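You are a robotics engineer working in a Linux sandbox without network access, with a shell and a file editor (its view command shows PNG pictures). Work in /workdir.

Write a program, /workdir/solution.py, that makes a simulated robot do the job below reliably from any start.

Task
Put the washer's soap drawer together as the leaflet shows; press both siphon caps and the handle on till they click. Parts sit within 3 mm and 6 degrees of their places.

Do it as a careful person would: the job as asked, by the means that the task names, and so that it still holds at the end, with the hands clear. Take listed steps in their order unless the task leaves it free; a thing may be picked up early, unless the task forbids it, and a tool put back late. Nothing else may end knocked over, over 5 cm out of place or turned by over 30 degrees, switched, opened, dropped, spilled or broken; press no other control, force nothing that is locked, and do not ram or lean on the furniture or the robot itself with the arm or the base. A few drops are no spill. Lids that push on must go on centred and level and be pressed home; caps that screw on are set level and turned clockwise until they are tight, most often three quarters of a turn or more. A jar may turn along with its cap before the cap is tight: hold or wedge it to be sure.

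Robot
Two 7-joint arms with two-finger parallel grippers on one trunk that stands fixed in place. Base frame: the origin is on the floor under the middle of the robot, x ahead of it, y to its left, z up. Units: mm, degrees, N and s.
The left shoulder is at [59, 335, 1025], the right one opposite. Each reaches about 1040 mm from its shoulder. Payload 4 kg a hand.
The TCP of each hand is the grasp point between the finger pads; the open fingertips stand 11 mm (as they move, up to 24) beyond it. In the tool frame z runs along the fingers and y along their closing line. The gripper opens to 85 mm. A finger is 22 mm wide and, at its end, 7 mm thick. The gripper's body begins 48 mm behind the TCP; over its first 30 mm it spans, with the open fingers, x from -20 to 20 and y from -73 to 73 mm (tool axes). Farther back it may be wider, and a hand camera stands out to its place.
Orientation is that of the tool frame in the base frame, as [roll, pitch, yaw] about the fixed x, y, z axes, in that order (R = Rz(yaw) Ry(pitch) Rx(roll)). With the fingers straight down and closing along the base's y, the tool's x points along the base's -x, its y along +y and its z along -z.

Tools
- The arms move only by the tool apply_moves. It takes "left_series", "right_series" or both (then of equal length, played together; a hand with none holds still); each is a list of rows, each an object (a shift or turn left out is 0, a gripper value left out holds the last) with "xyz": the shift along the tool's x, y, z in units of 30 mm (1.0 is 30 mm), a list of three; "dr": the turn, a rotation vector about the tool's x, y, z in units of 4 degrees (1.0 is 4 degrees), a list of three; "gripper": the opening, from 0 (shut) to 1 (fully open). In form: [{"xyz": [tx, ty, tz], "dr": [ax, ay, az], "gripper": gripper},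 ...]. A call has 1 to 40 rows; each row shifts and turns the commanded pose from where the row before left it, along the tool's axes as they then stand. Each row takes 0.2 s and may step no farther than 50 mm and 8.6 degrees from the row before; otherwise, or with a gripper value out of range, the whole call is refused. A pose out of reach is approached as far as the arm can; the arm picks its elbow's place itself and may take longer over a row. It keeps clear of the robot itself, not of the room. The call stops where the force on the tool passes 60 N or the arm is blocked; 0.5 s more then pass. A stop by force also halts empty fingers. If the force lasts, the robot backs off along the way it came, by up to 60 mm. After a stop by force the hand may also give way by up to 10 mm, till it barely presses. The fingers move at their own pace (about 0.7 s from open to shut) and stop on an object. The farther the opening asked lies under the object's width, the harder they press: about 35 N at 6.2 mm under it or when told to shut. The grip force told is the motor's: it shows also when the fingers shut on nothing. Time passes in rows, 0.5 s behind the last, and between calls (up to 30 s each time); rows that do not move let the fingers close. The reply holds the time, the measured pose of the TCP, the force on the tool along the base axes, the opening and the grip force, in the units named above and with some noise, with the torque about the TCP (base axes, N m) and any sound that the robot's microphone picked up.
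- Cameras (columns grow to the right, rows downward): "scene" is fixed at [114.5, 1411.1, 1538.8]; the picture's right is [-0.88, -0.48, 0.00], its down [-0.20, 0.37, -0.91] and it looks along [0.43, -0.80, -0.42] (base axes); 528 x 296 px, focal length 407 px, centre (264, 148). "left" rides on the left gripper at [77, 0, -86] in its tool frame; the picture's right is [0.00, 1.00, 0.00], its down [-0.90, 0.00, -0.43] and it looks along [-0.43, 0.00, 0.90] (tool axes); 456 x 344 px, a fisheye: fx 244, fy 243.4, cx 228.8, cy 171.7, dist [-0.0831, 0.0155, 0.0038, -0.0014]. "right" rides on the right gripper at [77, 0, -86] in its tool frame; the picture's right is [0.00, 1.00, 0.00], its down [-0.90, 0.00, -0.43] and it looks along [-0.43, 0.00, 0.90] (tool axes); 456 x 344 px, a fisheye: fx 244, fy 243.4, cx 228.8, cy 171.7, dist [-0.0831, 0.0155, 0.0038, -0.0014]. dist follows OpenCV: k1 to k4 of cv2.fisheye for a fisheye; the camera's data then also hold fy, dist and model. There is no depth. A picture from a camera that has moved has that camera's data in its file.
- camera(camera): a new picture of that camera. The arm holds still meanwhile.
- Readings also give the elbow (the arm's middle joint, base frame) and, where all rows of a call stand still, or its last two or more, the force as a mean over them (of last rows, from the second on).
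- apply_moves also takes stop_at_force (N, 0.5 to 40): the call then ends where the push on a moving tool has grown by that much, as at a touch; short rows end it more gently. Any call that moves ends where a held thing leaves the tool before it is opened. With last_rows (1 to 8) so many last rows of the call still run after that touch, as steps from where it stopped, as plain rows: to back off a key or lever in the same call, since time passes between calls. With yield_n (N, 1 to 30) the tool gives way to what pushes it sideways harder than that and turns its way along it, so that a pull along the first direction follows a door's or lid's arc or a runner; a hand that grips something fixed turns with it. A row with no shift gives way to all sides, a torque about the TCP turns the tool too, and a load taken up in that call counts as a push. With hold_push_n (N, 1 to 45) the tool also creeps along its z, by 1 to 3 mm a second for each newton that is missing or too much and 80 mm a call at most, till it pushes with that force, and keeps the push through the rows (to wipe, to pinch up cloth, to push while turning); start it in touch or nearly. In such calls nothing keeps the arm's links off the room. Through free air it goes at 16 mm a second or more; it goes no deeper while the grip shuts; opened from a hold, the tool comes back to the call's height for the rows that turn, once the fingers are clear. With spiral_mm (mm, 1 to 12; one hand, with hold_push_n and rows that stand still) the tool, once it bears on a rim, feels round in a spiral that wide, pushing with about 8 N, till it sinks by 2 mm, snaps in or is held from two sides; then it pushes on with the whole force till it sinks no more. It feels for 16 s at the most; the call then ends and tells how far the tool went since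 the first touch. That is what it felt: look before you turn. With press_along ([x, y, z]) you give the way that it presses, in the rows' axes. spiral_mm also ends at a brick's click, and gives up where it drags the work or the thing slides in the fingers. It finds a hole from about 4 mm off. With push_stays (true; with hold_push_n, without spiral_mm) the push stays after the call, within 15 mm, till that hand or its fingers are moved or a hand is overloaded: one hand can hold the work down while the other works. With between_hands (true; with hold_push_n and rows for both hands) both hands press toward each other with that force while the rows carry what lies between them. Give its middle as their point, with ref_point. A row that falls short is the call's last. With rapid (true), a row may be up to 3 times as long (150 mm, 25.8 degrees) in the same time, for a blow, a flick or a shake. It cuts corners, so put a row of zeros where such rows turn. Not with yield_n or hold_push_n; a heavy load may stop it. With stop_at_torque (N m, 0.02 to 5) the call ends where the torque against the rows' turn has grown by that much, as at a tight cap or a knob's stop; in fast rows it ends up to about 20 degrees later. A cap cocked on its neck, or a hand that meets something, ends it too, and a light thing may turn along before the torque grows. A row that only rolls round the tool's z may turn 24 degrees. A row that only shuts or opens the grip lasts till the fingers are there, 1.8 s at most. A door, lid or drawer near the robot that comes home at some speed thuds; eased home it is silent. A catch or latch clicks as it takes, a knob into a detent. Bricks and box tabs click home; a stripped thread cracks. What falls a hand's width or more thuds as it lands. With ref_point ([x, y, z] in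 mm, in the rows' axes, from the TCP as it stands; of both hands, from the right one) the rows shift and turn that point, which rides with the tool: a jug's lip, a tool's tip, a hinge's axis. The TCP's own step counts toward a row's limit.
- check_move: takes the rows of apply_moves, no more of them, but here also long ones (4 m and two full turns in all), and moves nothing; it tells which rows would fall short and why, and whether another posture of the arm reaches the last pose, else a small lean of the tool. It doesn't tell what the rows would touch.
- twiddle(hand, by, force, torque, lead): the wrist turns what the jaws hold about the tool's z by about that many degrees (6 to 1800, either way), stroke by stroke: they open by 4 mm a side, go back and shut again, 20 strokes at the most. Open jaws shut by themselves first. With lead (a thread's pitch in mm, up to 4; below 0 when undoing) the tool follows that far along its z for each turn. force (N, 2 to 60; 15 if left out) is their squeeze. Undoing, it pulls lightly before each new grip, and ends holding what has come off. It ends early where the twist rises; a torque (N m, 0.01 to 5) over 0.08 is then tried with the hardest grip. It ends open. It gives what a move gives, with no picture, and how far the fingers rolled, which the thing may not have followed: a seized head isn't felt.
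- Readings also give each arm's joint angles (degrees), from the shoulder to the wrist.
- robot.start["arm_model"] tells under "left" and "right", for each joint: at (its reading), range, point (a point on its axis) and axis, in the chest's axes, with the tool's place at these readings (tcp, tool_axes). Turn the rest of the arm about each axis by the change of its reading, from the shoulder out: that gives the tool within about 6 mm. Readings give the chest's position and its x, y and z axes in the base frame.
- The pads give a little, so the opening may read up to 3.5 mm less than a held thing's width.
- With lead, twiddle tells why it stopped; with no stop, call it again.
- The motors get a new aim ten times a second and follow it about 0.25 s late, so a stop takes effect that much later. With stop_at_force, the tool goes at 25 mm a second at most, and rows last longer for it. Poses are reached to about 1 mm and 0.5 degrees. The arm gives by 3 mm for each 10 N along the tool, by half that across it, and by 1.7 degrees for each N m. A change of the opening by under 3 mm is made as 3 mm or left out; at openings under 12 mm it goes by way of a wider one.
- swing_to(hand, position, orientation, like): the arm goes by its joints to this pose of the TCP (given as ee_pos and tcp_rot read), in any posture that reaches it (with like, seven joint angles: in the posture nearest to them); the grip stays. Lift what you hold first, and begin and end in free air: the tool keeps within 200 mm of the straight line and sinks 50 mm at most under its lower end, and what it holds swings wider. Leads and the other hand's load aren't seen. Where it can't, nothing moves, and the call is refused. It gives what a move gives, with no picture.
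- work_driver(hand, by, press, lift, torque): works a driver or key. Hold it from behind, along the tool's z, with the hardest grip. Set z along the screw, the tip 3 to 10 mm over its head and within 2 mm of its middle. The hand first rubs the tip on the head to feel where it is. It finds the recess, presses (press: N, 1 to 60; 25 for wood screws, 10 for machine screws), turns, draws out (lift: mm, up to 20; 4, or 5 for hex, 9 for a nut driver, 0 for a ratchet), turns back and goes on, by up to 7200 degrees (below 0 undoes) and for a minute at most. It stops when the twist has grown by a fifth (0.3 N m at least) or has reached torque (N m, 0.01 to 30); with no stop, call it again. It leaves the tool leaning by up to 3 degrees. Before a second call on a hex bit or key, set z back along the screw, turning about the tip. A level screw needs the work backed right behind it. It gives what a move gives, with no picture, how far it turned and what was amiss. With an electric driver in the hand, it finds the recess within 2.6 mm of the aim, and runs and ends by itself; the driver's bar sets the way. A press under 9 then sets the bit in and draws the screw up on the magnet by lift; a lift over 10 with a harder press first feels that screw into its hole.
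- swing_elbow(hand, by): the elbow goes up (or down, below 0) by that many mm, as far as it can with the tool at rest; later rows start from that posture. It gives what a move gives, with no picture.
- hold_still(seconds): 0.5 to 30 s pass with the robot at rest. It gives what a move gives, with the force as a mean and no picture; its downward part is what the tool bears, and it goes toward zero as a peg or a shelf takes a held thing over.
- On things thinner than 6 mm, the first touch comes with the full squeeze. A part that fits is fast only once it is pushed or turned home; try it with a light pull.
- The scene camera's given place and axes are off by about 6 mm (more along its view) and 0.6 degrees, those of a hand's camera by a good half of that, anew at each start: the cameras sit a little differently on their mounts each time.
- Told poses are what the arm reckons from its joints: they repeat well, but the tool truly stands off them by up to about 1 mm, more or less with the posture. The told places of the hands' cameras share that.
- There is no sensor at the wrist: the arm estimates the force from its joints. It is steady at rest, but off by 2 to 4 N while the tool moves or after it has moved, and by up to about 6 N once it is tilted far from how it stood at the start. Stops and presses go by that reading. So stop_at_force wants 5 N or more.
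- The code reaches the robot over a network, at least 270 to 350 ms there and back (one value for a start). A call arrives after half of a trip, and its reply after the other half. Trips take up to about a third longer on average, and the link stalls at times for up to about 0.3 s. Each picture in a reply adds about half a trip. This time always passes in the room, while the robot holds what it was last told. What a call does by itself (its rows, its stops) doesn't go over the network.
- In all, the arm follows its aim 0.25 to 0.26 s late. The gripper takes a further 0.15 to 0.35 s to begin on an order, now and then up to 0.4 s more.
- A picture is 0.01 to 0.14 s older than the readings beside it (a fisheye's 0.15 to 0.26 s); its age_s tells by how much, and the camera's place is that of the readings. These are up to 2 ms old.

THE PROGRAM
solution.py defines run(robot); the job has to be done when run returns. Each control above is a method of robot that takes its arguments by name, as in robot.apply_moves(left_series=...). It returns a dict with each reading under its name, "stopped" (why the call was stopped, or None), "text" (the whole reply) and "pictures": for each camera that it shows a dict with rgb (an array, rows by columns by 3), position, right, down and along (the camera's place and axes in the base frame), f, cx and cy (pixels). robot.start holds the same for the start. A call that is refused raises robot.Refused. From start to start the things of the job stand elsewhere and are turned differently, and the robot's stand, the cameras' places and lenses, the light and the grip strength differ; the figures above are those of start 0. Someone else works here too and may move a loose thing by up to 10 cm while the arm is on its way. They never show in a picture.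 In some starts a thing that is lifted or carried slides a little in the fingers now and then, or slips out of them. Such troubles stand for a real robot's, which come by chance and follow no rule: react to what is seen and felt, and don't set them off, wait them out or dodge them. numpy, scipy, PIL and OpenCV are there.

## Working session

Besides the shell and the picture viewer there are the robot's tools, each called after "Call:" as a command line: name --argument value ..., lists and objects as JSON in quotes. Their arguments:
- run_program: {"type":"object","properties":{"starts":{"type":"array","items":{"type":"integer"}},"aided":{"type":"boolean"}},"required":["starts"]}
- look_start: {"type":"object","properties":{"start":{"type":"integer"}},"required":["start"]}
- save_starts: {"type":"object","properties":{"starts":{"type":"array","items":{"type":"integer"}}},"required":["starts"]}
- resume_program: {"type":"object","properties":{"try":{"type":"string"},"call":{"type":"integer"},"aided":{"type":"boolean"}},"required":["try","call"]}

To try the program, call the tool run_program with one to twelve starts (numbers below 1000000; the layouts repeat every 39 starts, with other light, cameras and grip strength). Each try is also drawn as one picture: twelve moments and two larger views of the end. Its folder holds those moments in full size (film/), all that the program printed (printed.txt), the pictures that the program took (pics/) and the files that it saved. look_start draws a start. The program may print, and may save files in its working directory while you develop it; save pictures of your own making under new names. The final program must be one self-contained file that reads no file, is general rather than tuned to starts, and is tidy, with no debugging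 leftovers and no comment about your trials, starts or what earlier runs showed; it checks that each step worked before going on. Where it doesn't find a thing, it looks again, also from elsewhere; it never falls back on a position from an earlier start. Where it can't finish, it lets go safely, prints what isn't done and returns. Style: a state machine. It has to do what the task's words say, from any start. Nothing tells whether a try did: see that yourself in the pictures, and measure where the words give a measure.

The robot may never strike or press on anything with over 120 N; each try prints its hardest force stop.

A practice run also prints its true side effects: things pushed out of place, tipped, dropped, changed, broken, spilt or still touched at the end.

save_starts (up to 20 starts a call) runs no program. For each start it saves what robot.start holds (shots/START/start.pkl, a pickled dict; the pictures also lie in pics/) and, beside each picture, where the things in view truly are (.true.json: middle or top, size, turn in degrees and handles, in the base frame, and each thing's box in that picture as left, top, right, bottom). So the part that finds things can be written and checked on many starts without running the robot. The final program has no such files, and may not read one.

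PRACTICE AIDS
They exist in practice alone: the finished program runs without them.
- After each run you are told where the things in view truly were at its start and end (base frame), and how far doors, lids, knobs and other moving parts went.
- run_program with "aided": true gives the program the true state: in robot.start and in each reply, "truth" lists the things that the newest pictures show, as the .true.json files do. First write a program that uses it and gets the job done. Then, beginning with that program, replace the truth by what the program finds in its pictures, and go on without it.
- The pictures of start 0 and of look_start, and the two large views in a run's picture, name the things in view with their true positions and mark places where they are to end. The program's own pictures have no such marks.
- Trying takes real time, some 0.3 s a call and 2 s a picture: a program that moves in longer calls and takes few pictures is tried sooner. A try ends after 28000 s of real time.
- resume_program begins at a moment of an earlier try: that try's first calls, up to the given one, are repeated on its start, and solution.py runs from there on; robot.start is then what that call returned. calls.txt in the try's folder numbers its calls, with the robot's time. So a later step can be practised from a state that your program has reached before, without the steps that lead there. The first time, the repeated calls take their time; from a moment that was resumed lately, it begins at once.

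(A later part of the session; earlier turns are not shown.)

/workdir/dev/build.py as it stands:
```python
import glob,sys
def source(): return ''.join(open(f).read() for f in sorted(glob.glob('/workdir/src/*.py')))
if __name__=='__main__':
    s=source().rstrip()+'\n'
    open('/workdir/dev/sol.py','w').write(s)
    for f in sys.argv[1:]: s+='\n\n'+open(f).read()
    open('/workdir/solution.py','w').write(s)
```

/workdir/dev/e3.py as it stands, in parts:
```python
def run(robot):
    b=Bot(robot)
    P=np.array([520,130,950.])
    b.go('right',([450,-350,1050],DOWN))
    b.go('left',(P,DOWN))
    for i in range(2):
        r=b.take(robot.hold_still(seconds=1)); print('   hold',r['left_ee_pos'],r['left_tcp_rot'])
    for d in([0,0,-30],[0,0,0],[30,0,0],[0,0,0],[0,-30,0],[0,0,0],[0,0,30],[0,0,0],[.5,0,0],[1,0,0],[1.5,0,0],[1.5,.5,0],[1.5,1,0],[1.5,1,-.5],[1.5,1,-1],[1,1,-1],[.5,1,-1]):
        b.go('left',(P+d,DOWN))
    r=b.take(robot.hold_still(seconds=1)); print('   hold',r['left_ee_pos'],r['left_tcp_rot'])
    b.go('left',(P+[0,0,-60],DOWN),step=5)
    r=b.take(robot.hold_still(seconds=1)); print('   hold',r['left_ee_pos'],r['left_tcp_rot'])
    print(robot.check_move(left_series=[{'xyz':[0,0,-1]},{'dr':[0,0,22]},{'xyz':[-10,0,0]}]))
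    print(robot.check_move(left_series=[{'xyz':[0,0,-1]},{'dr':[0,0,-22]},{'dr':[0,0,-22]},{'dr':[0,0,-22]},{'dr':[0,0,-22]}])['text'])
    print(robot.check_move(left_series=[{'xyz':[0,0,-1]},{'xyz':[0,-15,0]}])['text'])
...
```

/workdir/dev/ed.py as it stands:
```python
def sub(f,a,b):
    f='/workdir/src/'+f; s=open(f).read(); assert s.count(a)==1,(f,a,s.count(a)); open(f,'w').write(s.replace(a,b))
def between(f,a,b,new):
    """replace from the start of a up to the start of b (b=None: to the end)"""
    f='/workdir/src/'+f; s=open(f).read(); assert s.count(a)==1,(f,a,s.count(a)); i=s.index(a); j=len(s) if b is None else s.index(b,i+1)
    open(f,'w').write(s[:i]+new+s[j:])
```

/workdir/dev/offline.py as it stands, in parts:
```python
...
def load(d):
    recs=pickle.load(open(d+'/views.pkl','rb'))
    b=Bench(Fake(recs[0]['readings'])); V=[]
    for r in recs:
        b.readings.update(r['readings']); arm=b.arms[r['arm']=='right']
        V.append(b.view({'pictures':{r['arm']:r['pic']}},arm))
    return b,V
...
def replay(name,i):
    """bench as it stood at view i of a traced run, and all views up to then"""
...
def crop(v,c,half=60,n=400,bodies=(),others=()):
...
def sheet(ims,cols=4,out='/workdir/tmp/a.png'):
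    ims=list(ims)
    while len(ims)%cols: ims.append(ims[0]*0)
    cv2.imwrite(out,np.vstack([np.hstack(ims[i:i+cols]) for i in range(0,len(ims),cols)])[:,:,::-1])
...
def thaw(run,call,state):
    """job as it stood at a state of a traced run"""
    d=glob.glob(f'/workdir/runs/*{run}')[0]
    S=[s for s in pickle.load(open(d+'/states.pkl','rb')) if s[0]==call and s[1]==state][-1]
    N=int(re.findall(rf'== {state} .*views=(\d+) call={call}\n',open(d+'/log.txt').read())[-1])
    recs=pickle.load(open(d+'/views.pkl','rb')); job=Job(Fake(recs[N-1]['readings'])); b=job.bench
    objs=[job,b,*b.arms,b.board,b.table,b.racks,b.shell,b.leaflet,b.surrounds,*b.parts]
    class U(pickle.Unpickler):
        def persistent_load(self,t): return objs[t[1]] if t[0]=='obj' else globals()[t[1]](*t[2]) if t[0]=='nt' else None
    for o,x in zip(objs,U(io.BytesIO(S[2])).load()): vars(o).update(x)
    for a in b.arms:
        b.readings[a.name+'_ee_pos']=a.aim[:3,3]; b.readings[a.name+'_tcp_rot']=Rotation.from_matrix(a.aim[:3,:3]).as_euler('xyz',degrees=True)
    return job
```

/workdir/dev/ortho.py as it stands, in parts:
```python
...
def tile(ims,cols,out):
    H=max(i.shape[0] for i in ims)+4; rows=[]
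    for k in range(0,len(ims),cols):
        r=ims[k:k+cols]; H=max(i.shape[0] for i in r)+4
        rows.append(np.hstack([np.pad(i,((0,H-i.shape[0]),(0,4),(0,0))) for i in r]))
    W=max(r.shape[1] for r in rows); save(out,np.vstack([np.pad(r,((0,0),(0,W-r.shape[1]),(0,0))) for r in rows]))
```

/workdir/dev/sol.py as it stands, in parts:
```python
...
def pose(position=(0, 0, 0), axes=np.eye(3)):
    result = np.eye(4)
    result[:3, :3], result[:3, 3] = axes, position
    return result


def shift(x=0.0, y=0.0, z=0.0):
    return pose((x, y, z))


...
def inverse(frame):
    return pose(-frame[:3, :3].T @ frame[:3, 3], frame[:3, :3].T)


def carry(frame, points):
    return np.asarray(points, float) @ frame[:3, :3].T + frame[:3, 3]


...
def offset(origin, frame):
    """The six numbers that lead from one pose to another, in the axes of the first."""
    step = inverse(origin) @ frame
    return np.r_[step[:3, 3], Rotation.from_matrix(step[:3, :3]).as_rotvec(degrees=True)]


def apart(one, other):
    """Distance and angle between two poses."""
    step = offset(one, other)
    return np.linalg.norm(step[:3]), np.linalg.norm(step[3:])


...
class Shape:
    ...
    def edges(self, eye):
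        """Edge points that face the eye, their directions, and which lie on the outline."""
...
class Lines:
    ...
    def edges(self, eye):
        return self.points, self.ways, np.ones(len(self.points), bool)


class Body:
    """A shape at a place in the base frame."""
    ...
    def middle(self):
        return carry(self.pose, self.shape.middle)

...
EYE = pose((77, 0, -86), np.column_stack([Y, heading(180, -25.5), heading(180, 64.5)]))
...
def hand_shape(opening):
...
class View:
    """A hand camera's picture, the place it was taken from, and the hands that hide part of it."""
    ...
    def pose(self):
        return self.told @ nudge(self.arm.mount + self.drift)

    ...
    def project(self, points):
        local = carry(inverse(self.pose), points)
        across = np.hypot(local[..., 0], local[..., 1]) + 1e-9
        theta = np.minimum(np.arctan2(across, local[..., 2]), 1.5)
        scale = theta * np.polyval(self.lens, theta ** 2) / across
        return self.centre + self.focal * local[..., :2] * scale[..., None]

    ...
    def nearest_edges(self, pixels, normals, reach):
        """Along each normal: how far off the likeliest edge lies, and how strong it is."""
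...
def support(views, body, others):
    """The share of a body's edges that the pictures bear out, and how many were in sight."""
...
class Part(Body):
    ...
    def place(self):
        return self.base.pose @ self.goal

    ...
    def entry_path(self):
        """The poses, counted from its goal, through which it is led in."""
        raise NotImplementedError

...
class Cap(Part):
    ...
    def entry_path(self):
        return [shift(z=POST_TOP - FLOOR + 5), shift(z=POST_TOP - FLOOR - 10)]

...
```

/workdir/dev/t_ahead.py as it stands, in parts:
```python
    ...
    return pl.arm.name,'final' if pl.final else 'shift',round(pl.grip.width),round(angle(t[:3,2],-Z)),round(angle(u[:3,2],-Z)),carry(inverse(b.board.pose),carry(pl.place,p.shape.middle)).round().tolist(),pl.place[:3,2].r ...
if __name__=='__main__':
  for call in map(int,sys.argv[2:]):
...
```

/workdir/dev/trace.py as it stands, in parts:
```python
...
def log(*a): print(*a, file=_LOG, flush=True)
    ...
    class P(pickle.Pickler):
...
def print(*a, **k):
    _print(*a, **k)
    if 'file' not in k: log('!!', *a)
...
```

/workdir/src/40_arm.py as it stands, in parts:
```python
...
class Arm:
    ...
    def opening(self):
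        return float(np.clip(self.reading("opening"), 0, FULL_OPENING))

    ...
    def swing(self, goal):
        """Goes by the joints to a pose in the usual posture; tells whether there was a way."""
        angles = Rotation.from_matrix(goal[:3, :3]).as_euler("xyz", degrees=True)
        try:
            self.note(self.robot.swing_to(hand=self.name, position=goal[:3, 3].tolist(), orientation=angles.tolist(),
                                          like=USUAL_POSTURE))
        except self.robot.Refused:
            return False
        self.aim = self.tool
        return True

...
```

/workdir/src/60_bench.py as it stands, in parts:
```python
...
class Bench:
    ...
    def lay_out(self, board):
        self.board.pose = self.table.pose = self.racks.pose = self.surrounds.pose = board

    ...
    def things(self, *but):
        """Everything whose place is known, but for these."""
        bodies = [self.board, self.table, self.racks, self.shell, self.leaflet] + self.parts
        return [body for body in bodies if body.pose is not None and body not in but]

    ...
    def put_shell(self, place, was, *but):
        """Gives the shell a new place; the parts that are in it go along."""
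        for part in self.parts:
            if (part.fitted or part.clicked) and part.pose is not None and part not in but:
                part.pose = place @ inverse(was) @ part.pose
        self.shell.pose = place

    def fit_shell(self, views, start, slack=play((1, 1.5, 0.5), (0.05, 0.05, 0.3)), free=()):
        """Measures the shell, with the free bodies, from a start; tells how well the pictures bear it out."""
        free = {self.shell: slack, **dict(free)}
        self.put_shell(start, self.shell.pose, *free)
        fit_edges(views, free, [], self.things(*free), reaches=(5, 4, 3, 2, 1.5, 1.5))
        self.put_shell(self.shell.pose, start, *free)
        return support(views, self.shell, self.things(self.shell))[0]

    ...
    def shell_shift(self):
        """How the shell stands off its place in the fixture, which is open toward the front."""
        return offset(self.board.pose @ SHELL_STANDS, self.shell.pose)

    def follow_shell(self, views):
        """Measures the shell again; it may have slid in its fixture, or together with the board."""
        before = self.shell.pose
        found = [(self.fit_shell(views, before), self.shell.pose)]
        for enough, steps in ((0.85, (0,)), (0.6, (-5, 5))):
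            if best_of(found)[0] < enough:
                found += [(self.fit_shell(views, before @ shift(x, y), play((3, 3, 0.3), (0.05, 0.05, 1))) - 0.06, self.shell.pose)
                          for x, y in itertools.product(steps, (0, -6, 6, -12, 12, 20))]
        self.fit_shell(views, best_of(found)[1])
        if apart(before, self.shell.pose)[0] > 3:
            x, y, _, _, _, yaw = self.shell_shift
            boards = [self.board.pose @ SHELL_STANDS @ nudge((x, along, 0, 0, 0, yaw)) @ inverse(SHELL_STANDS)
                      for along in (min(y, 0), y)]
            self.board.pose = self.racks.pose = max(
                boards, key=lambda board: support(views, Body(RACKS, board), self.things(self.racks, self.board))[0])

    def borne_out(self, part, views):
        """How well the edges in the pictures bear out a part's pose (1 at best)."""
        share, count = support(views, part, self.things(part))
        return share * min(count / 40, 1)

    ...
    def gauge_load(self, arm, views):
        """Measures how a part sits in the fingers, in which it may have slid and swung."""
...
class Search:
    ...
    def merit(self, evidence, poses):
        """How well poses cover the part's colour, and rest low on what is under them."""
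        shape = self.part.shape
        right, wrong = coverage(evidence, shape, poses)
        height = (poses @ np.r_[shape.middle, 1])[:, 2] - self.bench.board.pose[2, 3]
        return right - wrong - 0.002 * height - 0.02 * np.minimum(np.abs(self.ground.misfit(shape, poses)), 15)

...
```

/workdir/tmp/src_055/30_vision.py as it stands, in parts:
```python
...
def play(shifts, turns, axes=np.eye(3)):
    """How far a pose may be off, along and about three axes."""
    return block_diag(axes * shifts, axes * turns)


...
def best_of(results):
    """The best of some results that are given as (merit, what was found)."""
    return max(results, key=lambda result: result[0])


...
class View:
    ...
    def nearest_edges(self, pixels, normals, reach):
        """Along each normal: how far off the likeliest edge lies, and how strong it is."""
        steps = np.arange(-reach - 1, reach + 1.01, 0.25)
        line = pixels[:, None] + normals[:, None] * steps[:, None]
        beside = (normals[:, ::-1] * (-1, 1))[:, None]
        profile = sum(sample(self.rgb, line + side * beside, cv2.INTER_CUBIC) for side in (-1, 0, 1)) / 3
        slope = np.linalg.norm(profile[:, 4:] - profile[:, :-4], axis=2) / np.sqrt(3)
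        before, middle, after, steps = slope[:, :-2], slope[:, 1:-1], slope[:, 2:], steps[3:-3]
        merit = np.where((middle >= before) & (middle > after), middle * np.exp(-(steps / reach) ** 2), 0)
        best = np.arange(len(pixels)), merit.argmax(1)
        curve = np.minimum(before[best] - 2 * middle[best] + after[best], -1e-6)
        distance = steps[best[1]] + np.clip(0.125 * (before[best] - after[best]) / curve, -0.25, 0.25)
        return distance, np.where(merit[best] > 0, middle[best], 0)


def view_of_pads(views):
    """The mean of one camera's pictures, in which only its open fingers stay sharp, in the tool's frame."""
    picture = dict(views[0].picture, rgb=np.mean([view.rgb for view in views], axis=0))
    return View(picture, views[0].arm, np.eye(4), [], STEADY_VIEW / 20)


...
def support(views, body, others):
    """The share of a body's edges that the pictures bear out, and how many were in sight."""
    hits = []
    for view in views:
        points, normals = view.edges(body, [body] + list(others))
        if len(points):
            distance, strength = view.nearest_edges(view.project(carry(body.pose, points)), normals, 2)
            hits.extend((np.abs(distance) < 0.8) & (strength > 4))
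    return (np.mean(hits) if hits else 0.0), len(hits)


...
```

View /workdir/tmp/a.png

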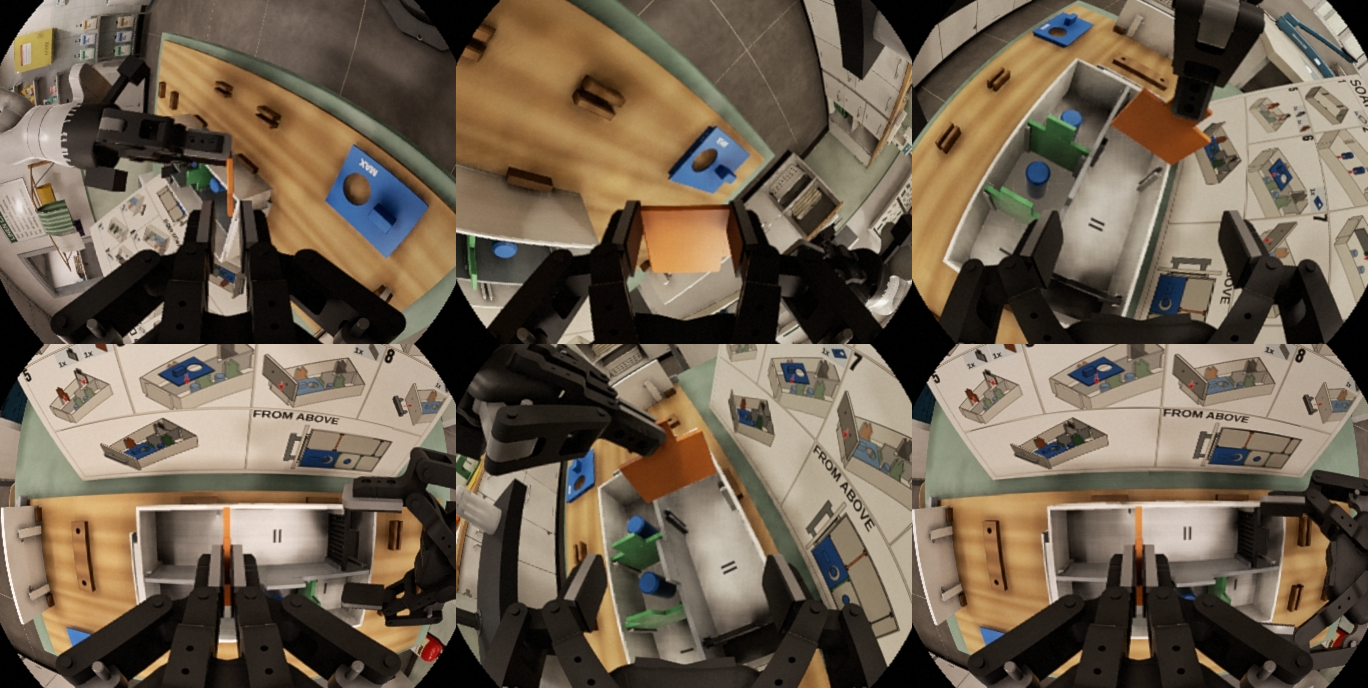

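```bash
cd /workdir/dev; export OMP_NUM_THREADS=1 OPENBLAS_NUM_THREADS=1; cat > t_392.py <<'E'
from offline import *
def pic(d,n,b,opening={},other=None):
    j=json.load(open(f'{d}/pics/{n}.json')); j['rgb']=cv2.imread(f'{d}/pics/{n}.png')[:,:,::-1]
    tool=pose(j['position'],Rotation.from_matrix(np.column_stack([j['right'],j['down'],j['along']])).as_matrix())@inverse(EYE)
    arm=b.arms[n.endswith('right')]
    return View(j,arm,tool,[Body(hand_shape(opening.get(arm.name,85)),tool)]+([other] if other else [])),tool
if __name__=='__main__':
    d='/workdir/runs/056_start392'
    for r,l in (('693_right','694_left'),('707_right','708_left'),('731_right','732_left'),('811_right','812_left'),('794_left','795_right')):
      for y0 in (0,5):
        b,_=replay('061_start392',26)
        for p in b.parts[:6]: p.pose,p.fitted=p.place,True
        b.parts[6].pose=None
        b.put_shell(b.shell.pose@shift(y=y0),b.shell.pose)
        _,tl=pic(d,l,b); _,tr=pic(d,r,b)
        h=l.split('_')[1]
        V=[pic(d,r,b,{},Body(hand_shape(4),tl))[0],pic(d,l,b,{h:4},Body(hand_shape(85),tr))[0]]
        s0=support(V,b.shell,b.things(b.shell))[0]
        b.follow_shell(V)
        print(r,y0,round(s0,2),b.shell_shift.round(1),round(support(V,b.shell,b.things(b.shell))[0],2),'tool',tl[:3,3].round(1),tl[:3,2].round(2),'place',b.parts[6].place[:3,3].round(1))
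E
python3 t_392.py
```

```text
693_right 0 0.57 [ 0.8  1.9  0.4  0.  -0.1  0.2] 0.73 tool [715.7 -29.2 901.6] [ 0.37 -0.01 -0.93] place [717.5 -28.7 753.8]
693_right 5 0.67 [ 0.7  5.1  0.4 -0.1 -0.1  0.2] 0.75 tool [715.7 -29.2 901.6] [ 0.37 -0.01 -0.93] place [717.5 -25.4 753.7]
707_right 0 0.6 [0.  5.1 0.6 0.  0.  0. ] 0.88 tool [715.  -27.6 901.6] [ 0.36 -0.01 -0.93] place [717.6 -25.5 754. ]
707_right 5 0.72 [0.8 5.1 0.7 0.  0.  0.2] 0.88 tool [715.  -27.6 901.6] [ 0.36 -0.01 -0.93] place [717.6 -25.5 754. ]
731_right 0 0.51 [ 0.   5.   0.8  0.  -0.1  0. ] 0.83 tool [717.  -29.  904.2] [ 0.35 -0.02 -0.94] place [717.4 -25.6 754.2]
731_right 5 0.67 [ 0.6  5.   0.8  0.  -0.1  0.1] 0.82 tool [717.  -29.  904.2] [ 0.35 -0.02 -0.94] place [717.4 -25.6 754.2]
811_right 0 0.39 [ 1.2  2.2  0.3  0.  -0.   0. ] 0.68 tool [715.  -26.1 901.9] [ 0.37  0.01 -0.93] place [718.1 -28.5 753.6]
811_right 5 0.5 [ 1.2  5.   0.4  0.  -0.   0. ] 0.67 tool [715.  -26.1 901.9] [ 0.37  0.01 -0.93] place [718.1 -25.7 753.7]
794_left 0 0.39 [ 0.   7.1  1.  -0.2  0.   0. ] 0.8 tool [ 535.9 -215.8  852.8] [-0.27  0.66 -0.71] place [718.  -23.5 754.2]
794_left 5 0.52 [ 1.3  7.1  1.2 -0.1  0.   0.2] 0.81 tool [ 535.9 -215.8  852.8] [-0.27  0.66 -0.71] place [718.  -23.5 754.5]
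```

```bash
cd /workdir/dev; export OMP_NUM_THREADS=1 OPENBLAS_NUM_THREADS=1; cat > t_392b.py <<'E'
from t_392 import *
d='/workdir/runs/056_start392'; ims=[]
for y0 in (0,):
    b,_=replay('061_start392',26)
    for p in b.parts[:6]: p.pose,p.fitted=p.place,True
    p=b.parts[6]; arm=b.arms[0]
    b.put_shell(b.shell.pose@shift(y=y0),b.shell.pose)
    for k,(r,l) in enumerate((('693_right','694_left'),('707_right','708_left'),('719_right','720_left'),('731_right','732_left'),('743_right','744_left'),('811_right','812_left'))):
        _,tl=pic(d,l,b); _,tr=pic(d,r,b)
        b.readings['left_ee_pos']=tl[:3,3]; b.readings['left_tcp_rot']=Rotation.from_matrix(tl[:3,:3]).as_euler('xyz',degrees=True)
        want=p.place@shift(z=6)@p.entry_path()[0]
        if k in(0,5): arm.load,arm.hold=p,inverse(want)@tl; arm.hold[1,3]=0
        p.pose=tl@inverse(arm.hold)
        print('  off the aim',offset(want,p.pose).round(1))
        V=[pic(d,r,b,{},Body(hand_shape(4),tl))[0],pic(d,l,b,{'left':4},Body(hand_shape(85),tr))[0]]
        b.follow_shell(V); s1=b.shell_shift.round(1)
        b.gauge_load(arm,V)
        print(r,s1,b.shell_shift.round(1),round(support(V,b.shell,b.things(b.shell))[0],2),'flap',round(b.borne_out(p,V),2),arm.hold[:3,3].round(1),offset(p.place,p.pose).round(1))
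        if k in (0,1,3): ims+=[crop(v,p.place[:3,3]+50*Z,75,400,[b.shell,p,b.parts[2]]) for v in V]
sheet(ims[::2]+ims[1::2],3)
E
python3 t_392b.py
```

```text
  off the aim [-0.   1.8  0.  -0.   0.  -0. ]
693_right [ 0.8  1.9  0.4  0.  -0.1  0.2] [ 0.8  1.9  0.5  0.  -0.1  0.2] 0.78 flap 0.85 [-10.7  -0.   76.2] [-0.9  0.7 70.8  0.8  7.4 -0.9]
  off the aim [-0.6  1.2  1.4 -0.1  0.1 -0. ]
707_right [0.  5.1 0.7 0.1 0.  0. ] [-0.1  5.2  0.7  0.1  0.  -0. ] 0.94 flap 0.93 [-9.6  0.8 75.3] [-1.4 -2.5 71.6  0.2  6.4  0.5]
  off the aim [ 1.5 -3.2  3.9  0.6 -1.8 -1.3]
719_right [-0.4  5.   0.8  0.1 -0.  -0.1] [-0.4  5.1  0.7  0.1 -0.  -0.1] 0.89 flap 0.93 [-9.5  1.  75.3] [-0.1 -3.2 73.   0.5  6.3 -1.1]
  off the aim [ 1.4 -3.7  5.1  0.5 -0.9 -0.6]
731_right [-0.3  5.   0.9  0.1 -0.  -0.1] [-0.3  5.   0.9  0.1 -0.  -0.1] 0.9 flap 0.94 [-9.6  0.8 75.4] [ 0.  -3.5 73.9  0.3  7.  -0.7]
  off the aim [ 2.4 -2.3  3.8  0.6 -2.  -1.9]
743_right [-0.3  3.6  1.2  0.2  0.  -0. ] [-0.4  4.1  1.2  0.3  0.  -0. ] 0.83 flap 0.84 [-9.6  0.5 75.2] [ 0.6 -1.4 72.6  0.   6.1 -3.4]
  off the aim [ 0.   1.1  0.  -0.   0.   0. ]
811_right [ 0.3  3.7  0.6  0.2  0.  -0.2] [ 0.3  3.8  0.6  0.2  0.  -0.2] 0.72 flap 0.78 [-10.9   0.3  73.6] [-3.8  1.  73.5 -0.   9.1  0.9]
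```

View /workdir/tmp/a.png

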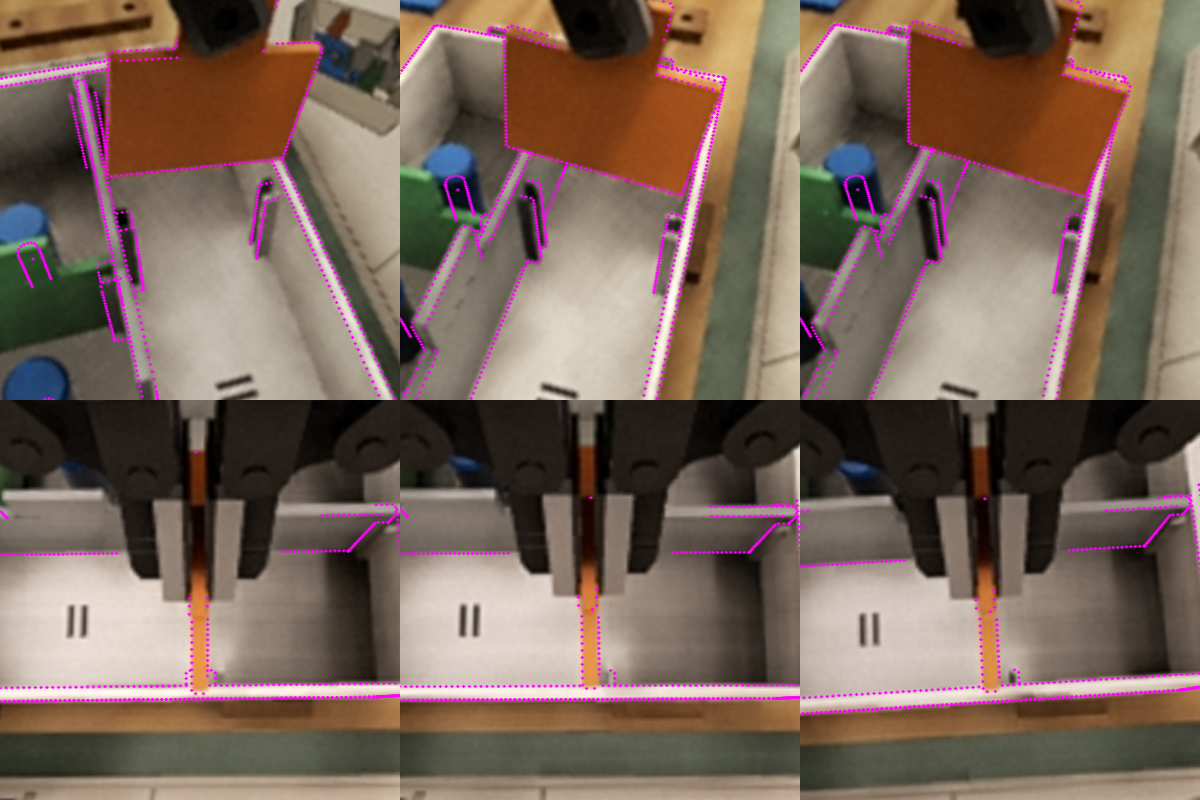

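```bash
cd /workdir/dev; export OMP_NUM_THREADS=1 OPENBLAS_NUM_THREADS=1; cat > t_slide.py <<'E'
from offline import *
from multiprocessing import Pool
def cases():
    C=[]
    for d in sorted(glob.glob('/workdir/runs/055_*')+glob.glob('/workdir/runs/061_*')):
        for m in re.finditer(r'== (aim|check) \[(.*?)\].*\n(?:.*\n)*?  gauge .*(\[[0-9, ]+\])\n',open(d+'/log.txt').read()):
            C.append((d.split('/')[-1],m[1],m[2],eval(m[3])))
    return C
def one(c):
    name,kind,part,idx=c; b,V=replay(name,idx[-1]); V=[V[i] for i in idx]; right=b.shell.pose; out=[]; t=time.process_time()
    saved=[p.pose for p in b.parts]; board=b.board.pose
    for y in OFFS:
        for p,q in zip(b.parts,saved): p.pose=q
        b.shell.pose=right; b.lay_out(board)
        for v in V: v.drift=np.zeros(6)
        b.put_shell(right@shift(y=y),right); b.follow_shell(V); out.append(offset(right,b.shell.pose)[1])
    return c,np.round(out,1),(time.process_time()-t)/len(OFFS)
OFFS=(0,-3,-5,-9)
if __name__=='__main__':
    C=cases(); C=[C[i] for i in np.random.default_rng(0).permutation(len(C))[:int(sys.argv[1])]]
    with Pool(2) as P: A=P.map(one,C,2)
    E=np.array([a[1] for a in A]); print('n',len(A),'bad share',(np.abs(E)>1.2).mean(0).round(3),'cpu',np.mean([a[2] for a in A]).round(2))
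    for a in A:
        if np.abs(a[1]).max()>1.2: print(a[0][0],a[0][1],a[0][2],a[0][3],a[1])
E
time python3 t_slide.py 80 | cut -c1-120 | head -40
```

```text
n 80 bad share [0.    0.2   0.138 0.225] cpu 2.27
055_start71 check front panel [79, 80] [-0.1 -0.2 -0.1  8. ]
055_start186 check gel flap [86, 87] [0.7 0.8 0.7 1.7]
055_start115 check long divider [42, 43] [ 0.1 -3.4  0.1  0.2]
061_start397 aim handle [84, 85, 86, 87] [0.5 1.7 0.5 0.5]
061_start398 check long divider [47, 48] [-0.4 -4.  -4.  -4. ]
055_start68 aim siphon cap [21, 22] [ 0.5 -1.9  0.4  0.5]
055_start70 aim siphon cap [21, 22] [-0.2 -1.  -3.3 -1. ]
055_start72 aim siphon cap [23, 24] [ 0.  -3.2  0.  -3.2]
055_start68 aim front panel [77, 78] [ 1.1 -2.1  5.6  4.3]
061_start398 aim sieve [63, 64] [-0.1 -0.1 -2.  -0.1]
055_start52 aim siphon cap [34, 35] [-0.3 -1.7 -0.3 -2.4]
055_start186 aim gel flap [84, 85] [ 0.5  1.3 -2.1  1.3]
055_start70 check siphon cap [23, 24] [-0.2 -3.3 -0.2 -0.3]
055_start52 check short divider [56, 57] [-0.2 -0.4 -1.9 -2.9]
055_start115 aim handle [87, 88, 89, 90] [-0.1 -0.3  0.8  2. ]
055_start73 aim handle [86, 87, 88, 89] [0.  0.  1.6 0. ]
061_start398 check softener cover [88, 89] [-0.4 -2.9 -0.5 -2.7]
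055_start68 aim short divider [49, 50] [0.1 1.7 0.1 0.1]
055_start71 aim long divider [40, 41] [-0.5 -0.3 -4.9 -5. ]
055_start71 aim front panel [77, 78] [-0.3 -0.4 -0.3  3. ]
055_start116 aim long divider [43, 44] [-0.1 -2.7 -0.1  3.2]
055_start115 aim short divider [52, 53] [0.3 0.2 0.3 1.8]
055_start68 check softener cover [70, 71] [-0.1 -1.9 -0.1 -1.9]
055_start68 check siphon cap [33, 34] [ 0.3 -3.6  0.3 -3.6]
055_start186 check short divider [59, 60] [0.3 0.3 0.3 1.8]
055_start71 aim handle [87, 88, 89, 90] [0.4 1.5 1.6 1.5]
055_start72 check softener cover [75, 76] [-0.5 -2.9 -2.9 -0.5]
055_start72 check front panel [81, 82] [-0.4 -0.9 -3.6 -0.9]
real	6m21.001s
user	12m9.987s
sys	0m5.132s
```

```bash
cd /workdir/dev; export OMP_NUM_THREADS=1 OPENBLAS_NUM_THREADS=1; cat > t_scan.py <<'E'
from t_slide import *
YS=np.arange(-14,14.1,0.5)
def scan(b,V,bodies):
    way=b.shell.pose[:3,1]; H=[];S=[]
    for v in V:
        for body in bodies:
            pts,nor=v.edges(body,b.things())
            if not len(pts): continue
            w=carry(body.pose,pts); k=np.abs(((v.project(w+way)-v.project(w))*nor).sum(1))>0.45
            w,nor=w[k],nor[k]
            if not len(w): continue
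            px=v.project(w[None]+YS[:,None,None]*way).reshape(-1,2); n=np.tile(nor,(len(YS),1))
            d,s=zip(*[v.nearest_edges(px[i:i+20000],n[i:i+20000],2) for i in range(0,len(px),20000)])
            H.append(np.concatenate(d).reshape(len(YS),-1)); S.append(np.concatenate(s).reshape(len(YS),-1))
    return (np.hstack(H),np.hstack(S)) if H else (np.zeros((len(YS),0)),)*2
def one(c):
    name,kind,part,idx=c; b,V=replay(name,idx[-1]); V=[V[i] for i in idx]; right=b.shell.pose
    b.fit_shell(V,right); y=offset(right,b.shell.pose)[1]
    return c,y,scan(b,V,[b.shell]),scan(b,V,[p for p in b.parts if p.fitted])
if __name__=='__main__':
    with Pool(2) as P: A=P.map(one,cases(),4)
    pickle.dump([(c,y,[x.astype(np.float16) for x in s],[x.astype(np.float16) for x in f]) for c,y,s,f in A],open('/workdir/tmp/scan.pkl','wb'))
E
time python3 t_scan.py; cat > t_scan2.py <<'E'
import pickle,numpy as np
A=pickle.load(open('/workdir/tmp/scan.pkl','rb')); YS=np.arange(-14,14.1,0.5)
scores={'hard':lambda d,s:(np.abs(d)<0.8)&(s>4),'soft':lambda d,s:np.exp(-(d/0.8)**2)*np.clip((s-3)/15,0,1),'soft8':lambda d,s:np.exp(-(d/0.8)**2)*np.clip((s-2)/8,0,1),'hs':lambda d,s:(np.abs(d)<0.8)*np.clip((s-3)/15,0,1)}
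for n,f in scores.items():
  for both in (0,1):
    M=[];N=[]
    for c,y,s,p in A:
        d,st=[np.hstack([a,b][:1+both]).astype(float) for a,b in zip(s,p)]
        v=f(d,st).mean(1); near=np.abs(YS)<=1; far=np.abs(YS)>=2
        M.append((v[near].max()-v[far].max())/v.max()); N.append(d.shape[1])
    M=np.array(M); print(n,both,len(M),'margin pct',np.percentile(M,[0,1,5,25,50]).round(2),'neg',(M<0).sum(),'count',np.percentile(N,[0,5,50]))
E
python3 t_scan2.py
```

```text
hard 0 288 margin pct [-0.09 -0.    0.12  0.26  0.35] neg 3 count [ 60.  226.  498.5]
hard 1 288 margin pct [-0.35 -0.03  0.22  0.37  0.43] neg 4 count [ 127.   551.4 1089. ]
soft 0 288 margin pct [-0.11  0.04  0.13  0.33  0.44] neg 2 count [ 60.  226.  498.5]
soft 1 288 margin pct [-0.39  0.05  0.24  0.45  0.53] neg 2 count [ 127.   551.4 1089. ]
soft8 0 288 margin pct [-0.05  0.03  0.15  0.32  0.41] neg 1 count [ 60.  226.  498.5]
soft8 1 288 margin pct [-0.37  0.03  0.24  0.42  0.48] neg 2 count [ 127.   551.4 1089. ]
hs 0 288 margin pct [-0.14 -0.    0.09  0.3   0.42] neg 3 count [ 60.  226.  498.5]
hs 1 288 margin pct [-0.38  0.01  0.25  0.44  0.52] neg 2 count [ 127.   551.4 1089. ]
real	2m11.236s
user	3m55.658s
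sys	0m20.465s
```

```bash
cd /workdir/dev; export OMP_NUM_THREADS=1 OPENBLAS_NUM_THREADS=1; cat > t_scan3.py <<'E'
import pickle,numpy as np
A=pickle.load(open('/workdir/tmp/scan.pkl','rb')); YS=np.arange(-14,14.1,0.5)
f=lambda d,s:(np.abs(d)<0.8)&(s>4)
for c,y,s,p in A:
    out=[]
    for both in (0,1):
        d,st=[np.hstack([a,b][:1+both]).astype(float) for a,b in zip(s,p)]
        v=f(d,st).mean(1); near=np.abs(YS)<=1; far=np.abs(YS)>=2
        out.append((round((v[near].max()-v[far].max())/v.max(),2),round(v[near].max(),2),YS[far][v[far].argmax()],d.shape[1]))
    if min(o[0] for o in out)<0.08: print(c,round(y,1),*[tuple(map(float,o)) for o in out])
E
python3 t_scan3.py
```

```text
('055_start115', 'check', 'handle', [91, 92]) 1.4 (0.34, 0.82, -3.0, 196.0) (-0.03, 0.41, -2.0, 1196.0)
('055_start116', 'check', 'siphon cap', [37, 38]) -0.4 (0.0, 0.82, 4.0, 246.0) (0.12, 0.77, 4.0, 307.0)
('055_start147', 'check', 'handle', [94, 95]) 0.7 (0.04, 0.58, -3.5, 181.0) (0.12, 0.53, -2.0, 1192.0)
('055_start186', 'check', 'handle', [108, 109]) 0.5 (0.22, 0.87, -3.5, 214.0) (-0.03, 0.49, -3.5, 1207.0)
('055_start68', 'aim', 'front panel', [77, 78]) 1.1 (-0.01, 0.51, 3.5, 288.0) (0.43, 0.61, 4.5, 1280.0)
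('055_start68', 'check', 'handle', [88, 89]) -1.1 (0.11, 0.75, 2.5, 60.0) (-0.03, 0.37, 3.0, 1067.0)
('055_start70', 'aim', 'handle', [100, 101, 102, 103]) 1.1 (0.01, 0.55, 6.0, 503.0) (0.22, 0.54, -3.0, 2242.0)
('055_start70', 'check', 'handle', [104, 105]) 1.2 (0.18, 0.9, -4.0, 136.0) (-0.35, 0.41, -3.0, 802.0)
('055_start71', 'check', 'handle', [91, 92]) -1.0 (0.04, 0.68, 3.5, 113.0) (0.34, 0.69, 2.0, 719.0)
('055_start72', 'check', 'handle', [93, 94]) 0.0 (0.02, 0.69, -3.0, 188.0) (0.19, 0.45, -3.0, 1207.0)
('055_start73', 'aim', 'long divider', [42, 43]) 0.9 (0.04, 0.64, 3.0, 452.0) (0.28, 0.65, 3.0, 791.0)
('055_start74', 'check', 'handle', [91, 92]) -0.6 (0.04, 0.67, 2.5, 226.0) (0.25, 0.55, -2.0, 1263.0)
('055_start75', 'check', 'handle', [95, 96]) -0.6 (-0.09, 0.69, 3.5, 189.0) (0.14, 0.58, 2.0, 1203.0)
('061_start392', 'check', 'siphon cap', [23, 24]) -0.1 (0.03, 0.67, -3.5, 673.0) (0.03, 0.67, -3.5, 673.0)
('061_start398', 'check', 'handle', [106, 107]) -0.3 (-0.08, 0.71, 3.5, 184.0) (0.3, 0.62, 2.0, 1218.0)
```

```bash
cd /workdir/dev; export OMP_NUM_THREADS=1 OPENBLAS_NUM_THREADS=1; python3 - <<'E'
import sys; sys.path.insert(0,'/workdir/dev')
from ed import *
sub('30_vision.py','''        return distance, np.where(merit[best] > 0, middle[best], 0)

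''','''        return distance, np.where(merit[best] > 0, middle[best], 0)

    def has_edges(self, points, normals):
        """At which of the points the picture shows an edge with that normal."""
        distance, strength = self.nearest_edges(self.project(points), normals, 2)
        return (np.abs(distance) < 0.8) & (strength > 4)

''')
sub('30_vision.py','''            distance, strength = view.nearest_edges(view.project(carry(body.pose, points)), normals, 2)
            hits.extend((np.abs(distance) < 0.8) & (strength > 4))
    return (np.mean(hits) if hits else 0.0), len(hits)
''','''            hits.extend(view.has_edges(carry(body.pose, points), normals))
    return (np.mean(hits) if hits else 0.0), len(hits)


def support_along(views, bodies, everything, way, slides):
    """The same share for each of some slides of bodies along a way, counting only the edges that lie across it."""
    hits, count = np.zeros(len(slides)), 30
    for view, body in itertools.product(views, bodies):
        points, normals = view.edges(body, everything)
        points = carry(body.pose, points)
        across = np.abs(((view.project(points + way) - view.project(points)) * normals).sum(1)) > 0.45
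        if across.any():
            hits += [view.has_edges(points[across] + slide * way, normals[across]).sum() for slide in slides]
            count += across.sum()
    return hits / count
''')
sub('60_bench.py','''    def follow_shell(self, views):
        """Measures the shell again; it may have slid in its fixture, or together with the board."""
        before = self.shell.pose
        found = [(self.fit_shell(views, before), self.shell.pose)]
        for enough, steps in ((0.85, (0,)), (0.6, (-5, 5))):
            if best_of(found)[0] < enough:
                found += [(self.fit_shell(views, before @ shift(x, y), play((3, 3, 0.3), (0.05, 0.05, 1))) - 0.06, self.shell.pose)
                          for x, y in itertools.product(steps, (0, -6, 6, -12, 12, 20))]
        self.fit_shell(views, best_of(found)[1])
''','''    def likeliest_slide(self, views):
        """How far the shell stands toward its front from where it is thought to be, by its own edges and its parts'."""
        slides = np.arange(-14, 24, 0.5)
        shares = sum(support_along(views, bodies, self.things(), self.shell.pose[:3, 1], slides)
                     for bodies in ([self.shell], [part for part in self.parts if part.fitted]))
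        return slides[np.argmax((shares + 0.1) * np.where(np.abs(slides) <= 1, 1.08, 1))]

    def follow_shell(self, views):
        """Measures the shell again; it may have slid in its fixture, or together with the board."""
        before = self.shell.pose
        found = [(self.fit_shell(views, before), self.shell.pose)]
        for enough, steps in ((0.85, (0,)), (0.6, (-5, 0, 5))):
            if best_of(found)[0] < enough:
                found += [(self.fit_shell(views, before @ shift(x, y), play((3, 3, 0.3), (0.05, 0.05, 1))) - 0.06, self.shell.pose)
                          for x, y in itertools.product(steps, steps)]
        self.fit_shell(views, best_of(found)[1])
        self.fit_shell(views, self.shell.pose @ shift(y=self.likeliest_slide(views)))
''')
E
time python3 t_slide.py 80 | cut -c1-120 | head -40
```

```text
n 80 bad share [0.    0.25  0.15  0.162] cpu 1.69
055_start71 check front panel [79, 80] [-0.1  0.4 -1.9  0.4]
055_start186 check gel flap [86, 87] [0.8 1.1 0.8 1.4]
061_start397 aim handle [84, 85, 86, 87] [0.5 0.5 1.7 0.5]
055_start68 aim siphon cap [21, 22] [ 0.5 -1.9  0.4  0.4]
055_start74 aim softener cover [71, 72] [-0.4 -0.4 -0.3 -4.5]
055_start70 aim siphon cap [21, 22] [-0.3 -1.8 -0.2 -0.3]
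055_start74 check short divider [54, 55] [-0.1  1.3 -0.  -0.1]
055_start73 aim sieve [60, 61] [-0.1 -0.   1.5  1.5]
055_start71 aim siphon cap [21, 22] [-0.4  1.3 -0.4 -0.4]
055_start72 aim short divider [48, 49] [ 0.4  0.5  0.5 -1.6]
055_start52 aim siphon cap [34, 35] [-0.3  1.7 -0.2 -0.1]
055_start186 aim siphon cap [39, 40] [ 0.1 -1.8 -0.1 -0.1]
055_start147 aim siphon cap [18, 19] [-0.  -1.4 -1.4 -0. ]
055_start186 aim gel flap [84, 85] [0.5 1.4 1.3 1.3]
055_start116 aim handle [89, 90, 91, 92] [0.3 0.3 0.2 1.4]
055_start147 check siphon cap [42, 43] [ 0.1 -1.8  0.2  0.2]
055_start147 aim short divider [52, 53] [-0.  -1.4 -0.1 -0. ]
055_start147 check siphon cap [20, 21] [-0.1 -1.8 -1.8 -0.1]
061_start397 check short divider [54, 55] [0.  1.6 1.6 1.6]
055_start52 check siphon cap [23, 24] [ 0.6 -1.5 -3.5 -3.5]
061_start398 check softener cover [88, 89] [-0.4 -0.5 -0.5 -1.8]
055_start68 aim short divider [49, 50] [0.1 1.6 0.2 0.1]
055_start71 aim long divider [40, 41] [-0.3 -0.5 -0.3  1.5]
055_start71 aim front panel [77, 78] [-0.3 -1.9 -1.9 -0.3]
055_start115 aim short divider [52, 53] [0.4 1.8 1.9 0.4]
055_start68 check softener cover [70, 71] [-0.1 -1.9 -1.9 -7.3]
055_start186 check short divider [59, 60] [ 0.3 -1.4 -1.4  1.8]
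055_start52 check short divider [50, 51] [-0.  -2.2  0.2 -2.2]
055_start147 aim siphon cap [40, 41] [-0.3 -2.3 -0.3 -0.3]
real	4m41.154s
user	9m4.452s
sys	0m4.174s
```

```bash
cd /workdir/dev; export OMP_NUM_THREADS=1 OPENBLAS_NUM_THREADS=1; cat > t_slide2.py <<'E'
from offline import *
for name,idx in (('055_start68',[21,22]),('055_start147',[20,21]),('061_start397',[54,55]),('055_start115',[52,53]),('055_start52',[50,51])):
    b,V=replay(name,idx[-1]); V=[V[i] for i in idx]; right=b.shell.pose
    b.put_shell(right@shift(y=-3),right)
    s=b.fit_shell(V,b.shell.pose); print(name,round(s,2),offset(right,b.shell.pose).round(1),[v.drift.round(2).tolist() for v in V])
    sl=np.arange(-6,6.1,0.5); sh=sum(support_along(V,bs,b.things(),b.shell.pose[:3,1],sl) for bs in ([b.shell],[p for p in b.parts if p.fitted]))
    print('   ',(sh*100).round().astype(int))
    y=b.likeliest_slide(V); s=b.fit_shell(V,b.shell.pose@shift(y=y)); print('   ',y,round(s,2),offset(right,b.shell.pose).round(1),[v.drift.round(2).tolist() for v in V])
E
python3 t_slide2.py
```

```text
055_start68 0.72 [-0.2 -1.9 -0.5  0.  -0.   0.1] [[1.1, -0.44, 0.26, 0.02, 0.14, 0.07], [0.26, 0.66, 0.8, 0.01, 0.06, -0.03]]
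    [19 26 33 40 38 30 24 18 19 19 26 50 67 68 35 26 24 31 44 45 33 27 31 32 33]
    0.5 0.76 [-0.3 -1.9 -0.9  0.  -0.   0. ] [[1.23, -0.39, 0.03, 0.07, 0.21, 0.08], [0.32, 0.49, 1.06, 0.01, 0.07, 0.02]]
055_start147 0.76 [ 0.9 -1.8 -0.5 -0.  -0.   0.1] [[0.44, -0.56, 0.51, -0.0, 0.04, -0.03], [0.64, -0.4, -0.39, 0.07, 0.08, -0.0]]
    [18 21 23 26 29 25 23 19 18 20 31 53 62 52 34 31 34 37 48 52 44 30 21 21 27]
    0.0 0.76 [ 1.  -1.8 -0.6 -0.  -0.   0.1] [[0.34, -0.55, 0.53, 0.0, 0.03, -0.04], [0.68, -0.4, -0.29, 0.06, 0.09, -0.0]]
061_start397 0.64 [-0.1 -2.8  0.2  0.  -0.   0.1] [[-0.31, -0.02, 0.49, 0.02, -0.14, -0.02], [-0.56, 0.02, 0.17, -0.02, -0.02, -0.05]]
    [ 37  42  37  37  32  36  42  44  39  41  52  70  56  55  60  77  75  65  70 106 110  90  63  60  61]
    4.0 0.74 [-0.1  0.1 -0.1  0.  -0.  -0. ] [[0.09, 0.04, 0.02, 0.02, 0.03, 0.03], [-0.02, 0.16, -0.17, -0.0, 0.02, -0.03]]
055_start115 0.71 [-0.2 -1.5  0.5 -0.  -0.  -0. ] [[-0.39, -0.08, 1.14, -0.03, -0.12, -0.05], [-1.07, 0.24, 0.11, -0.05, -0.23, -0.05]]
    [ 29  31  41  46  47  41  49  48  40  38  47  67  85  79  66  53  46  59  82 121 120  84  55  49  57]
    3.5 0.78 [ 0.1  1.8  0.1  0.  -0.  -0.2] [[-0.72, -0.15, 0.68, -0.02, -0.12, -0.05], [-0.99, -0.01, 0.02, -0.0, -0.16, -0.01]]
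055_start52 0.61 [-0.5 -3.9 -0.2  0.1 -0.   0. ] [[0.11, 0.03, -0.32, 0.03, 0.09, 0.04], [0.14, -0.04, 0.17, -0.0, 0.1, 0.05]]
    [ 34  35  37  38  38  32  37  37  42  33  34  51  57  48  32  46  63  86 116 114  99  78  61  52  44]
    3.0 0.81 [-0.5  0.1  0.   0.1 -0.   0.1] [[0.25, -0.19, 0.16, -0.0, 0.04, -0.01], [-0.27, 0.01, 0.19, -0.02, -0.03, 0.0]]
```

```bash
cd /workdir/dev; export OMP_NUM_THREADS=1 OPENBLAS_NUM_THREADS=1; python3 - <<'E'
import sys; sys.path.insert(0,'/workdir/dev')
from ed import *
between('60_bench.py','    def likeliest_slide(self, views):','        if apart(before, self.shell.pose)[0] > 3:','''    def slid(self, views, start):
        """The likeliest pose of the shell on the way along which it can slide, by its own edges and its parts'."""
        self.put_shell(start, self.shell.pose)
        for view in views:
            view.drift = np.zeros(6)
        slides = np.arange(-14, 24, 0.5)
        shares = sum(support_along(views, bodies, self.things(), start[:3, 1], slides)
                     for bodies in ([self.shell], [part for part in self.parts if part.fitted]))
        return start @ shift(y=slides[np.argmax((shares + 0.1) * np.where(np.abs(slides) <= 1, 1.08, 1))])

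    def follow_shell(self, views):
        """Measures the shell again; it may have slid in its fixture, or together with the board."""
        before = self.shell.pose
        found = [(self.fit_shell(views, self.slid(views, before)), self.shell.pose)]
        if found[0][0] < 0.7:
            found += [(self.fit_shell(views, self.slid(views, before @ shift(x)), play((3, 1.5, 0.3), (0.05, 0.05, 1))) - 0.06,
                       self.shell.pose) for x in (-6, -3, 3, 6)]
            self.fit_shell(views, self.slid(views, best_of(found)[1]))
''')
E
grep -n -A8 "^            self.fit_shell(views, self.slid(views, best_of" ../src/60_bench.py | head -12
sed -i 's/^OFFS=.*/OFFS=((0,0),(0,-3),(0,-5),(0,-9),(4,-2))/; s/right@shift(y=y)/right@shift(*y)/; s/out.append(offset(right,b.shell.pose)\[1\])/out.append(max(offset(right,b.shell.pose)[:2],key=abs))/' t_slide.py; time python3 t_slide.py 90 | cut -c1-120 | head -40
```

```text
355:            self.fit_shell(views, self.slid(views, best_of(found)[1]))
356-        if apart(before, self.shell.pose)[0] > 3:
357-            x, y, _, _, _, yaw = self.shell_shift
358-            boards = [self.board.pose @ SHELL_STANDS @ nudge((x, along, 0, 0, 0, yaw)) @ inverse(SHELL_STANDS)
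359-                      for along in (min(y, 0), y)]
360-            self.board.pose = self.racks.pose = max(
361-                boards, key=lambda board: support(views, Body(RACKS, board), self.things(self.racks, self.board))[0])
362-
363-    def borne_out(self, part, views):
n 90 bad share [0.033 0.033 0.033 0.033 0.133] cpu 1.39
055_start70 check siphon cap [36, 37] [0.7 0.7 0.7 0.7 3.1]
055_start186 check gel flap [86, 87] [0.7 0.7 0.7 0.7 4.8]
055_start74 aim softener cover [71, 72] [-0.4 -0.4 -0.4 -0.4  1.6]
055_start73 check sieve [62, 63] [1.3 1.3 1.3 1.3 1.4]
055_start186 aim gel flap [84, 85] [1.3 1.3 1.3 1.3 1.3]
055_start116 check softener cover [78, 79] [0.1 0.1 0.1 0.1 2.4]
055_start52 check sieve [62, 63] [0.4 0.4 0.4 0.4 2.3]
055_start115 aim handle [87, 88, 89, 90] [0.6 0.6 0.6 0.6 2.7]
055_start73 aim handle [86, 87, 88, 89] [0.1 0.1 0.1 0.1 2.9]
055_start68 check softener cover [70, 71] [ 1.4  1.4  1.4  1.4 -0.2]
055_start72 check softener cover [75, 76] [-0.5 -0.5 -0.5 -0.5  2.9]
055_start147 aim siphon cap [40, 41] [-0.3 -0.3 -0.3 -0.3  2. ]
055_start71 check siphon cap [36, 37] [0.5 0.5 0.5 0.5 2.8]
real	5m22.154s
user	10m30.863s
sys	0m4.877s
```

```bash
cd /workdir/dev; export OMP_NUM_THREADS=1 OPENBLAS_NUM_THREADS=1; python3 - <<'E'
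import sys; sys.path.insert(0,'/workdir/dev')
from ed import *
between('60_bench.py','    def slid(self, views, start):','        if apart(before, self.shell.pose)[0] > 3:','''    def slide_shell(self, views, axis, farthest, doubt):
        """Slides the shell along one of its axes to where its edges and its parts' are borne out best,
        if that is better by the share 'doubt' than where it stands."""
        way, slides = self.shell.pose[:3, axis], np.arange(-farthest, farthest, 0.5)
        shares = sum(support_along(views, bodies, self.things(), way, slides)
                     for bodies in ([self.shell], [part for part in self.parts if part.fitted]))
        best = np.argmax((shares + 0.1) * (1 + doubt * (np.abs(slides) <= 1)))
        self.put_shell(pose(slides[best] * way) @ self.shell.pose, self.shell.pose)

    def follow_shell(self, views):
        """Measures the shell again; it may have slid in its fixture, or together with the board."""
        before = self.shell.pose
        for view in views:
            view.drift = np.zeros(6)
        self.slide_shell(views, 0, 10, 0.25)
        self.slide_shell(views, 1, 22, 0.08)
        found = [(self.fit_shell(views, self.shell.pose), self.shell.pose)]
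        if found[0][0] < 0.7:
            found.append((self.fit_shell(views, self.shell.pose, play((3, 3, 0.3), (0.05, 0.05, 1))) - 0.06, self.shell.pose))
        self.fit_shell(views, best_of(found)[1])
''')
E
sed -i 's/^OFFS=.*/OFFS=((0,0),(0,-4),(4,-2))/' t_slide.py; time python3 t_slide.py 288 | cut -c1-120 | head -40
```

```text
Still running in the background as job /tmp/bash_jobs.1000/9a5f4d7a478e (pid 18961).
```

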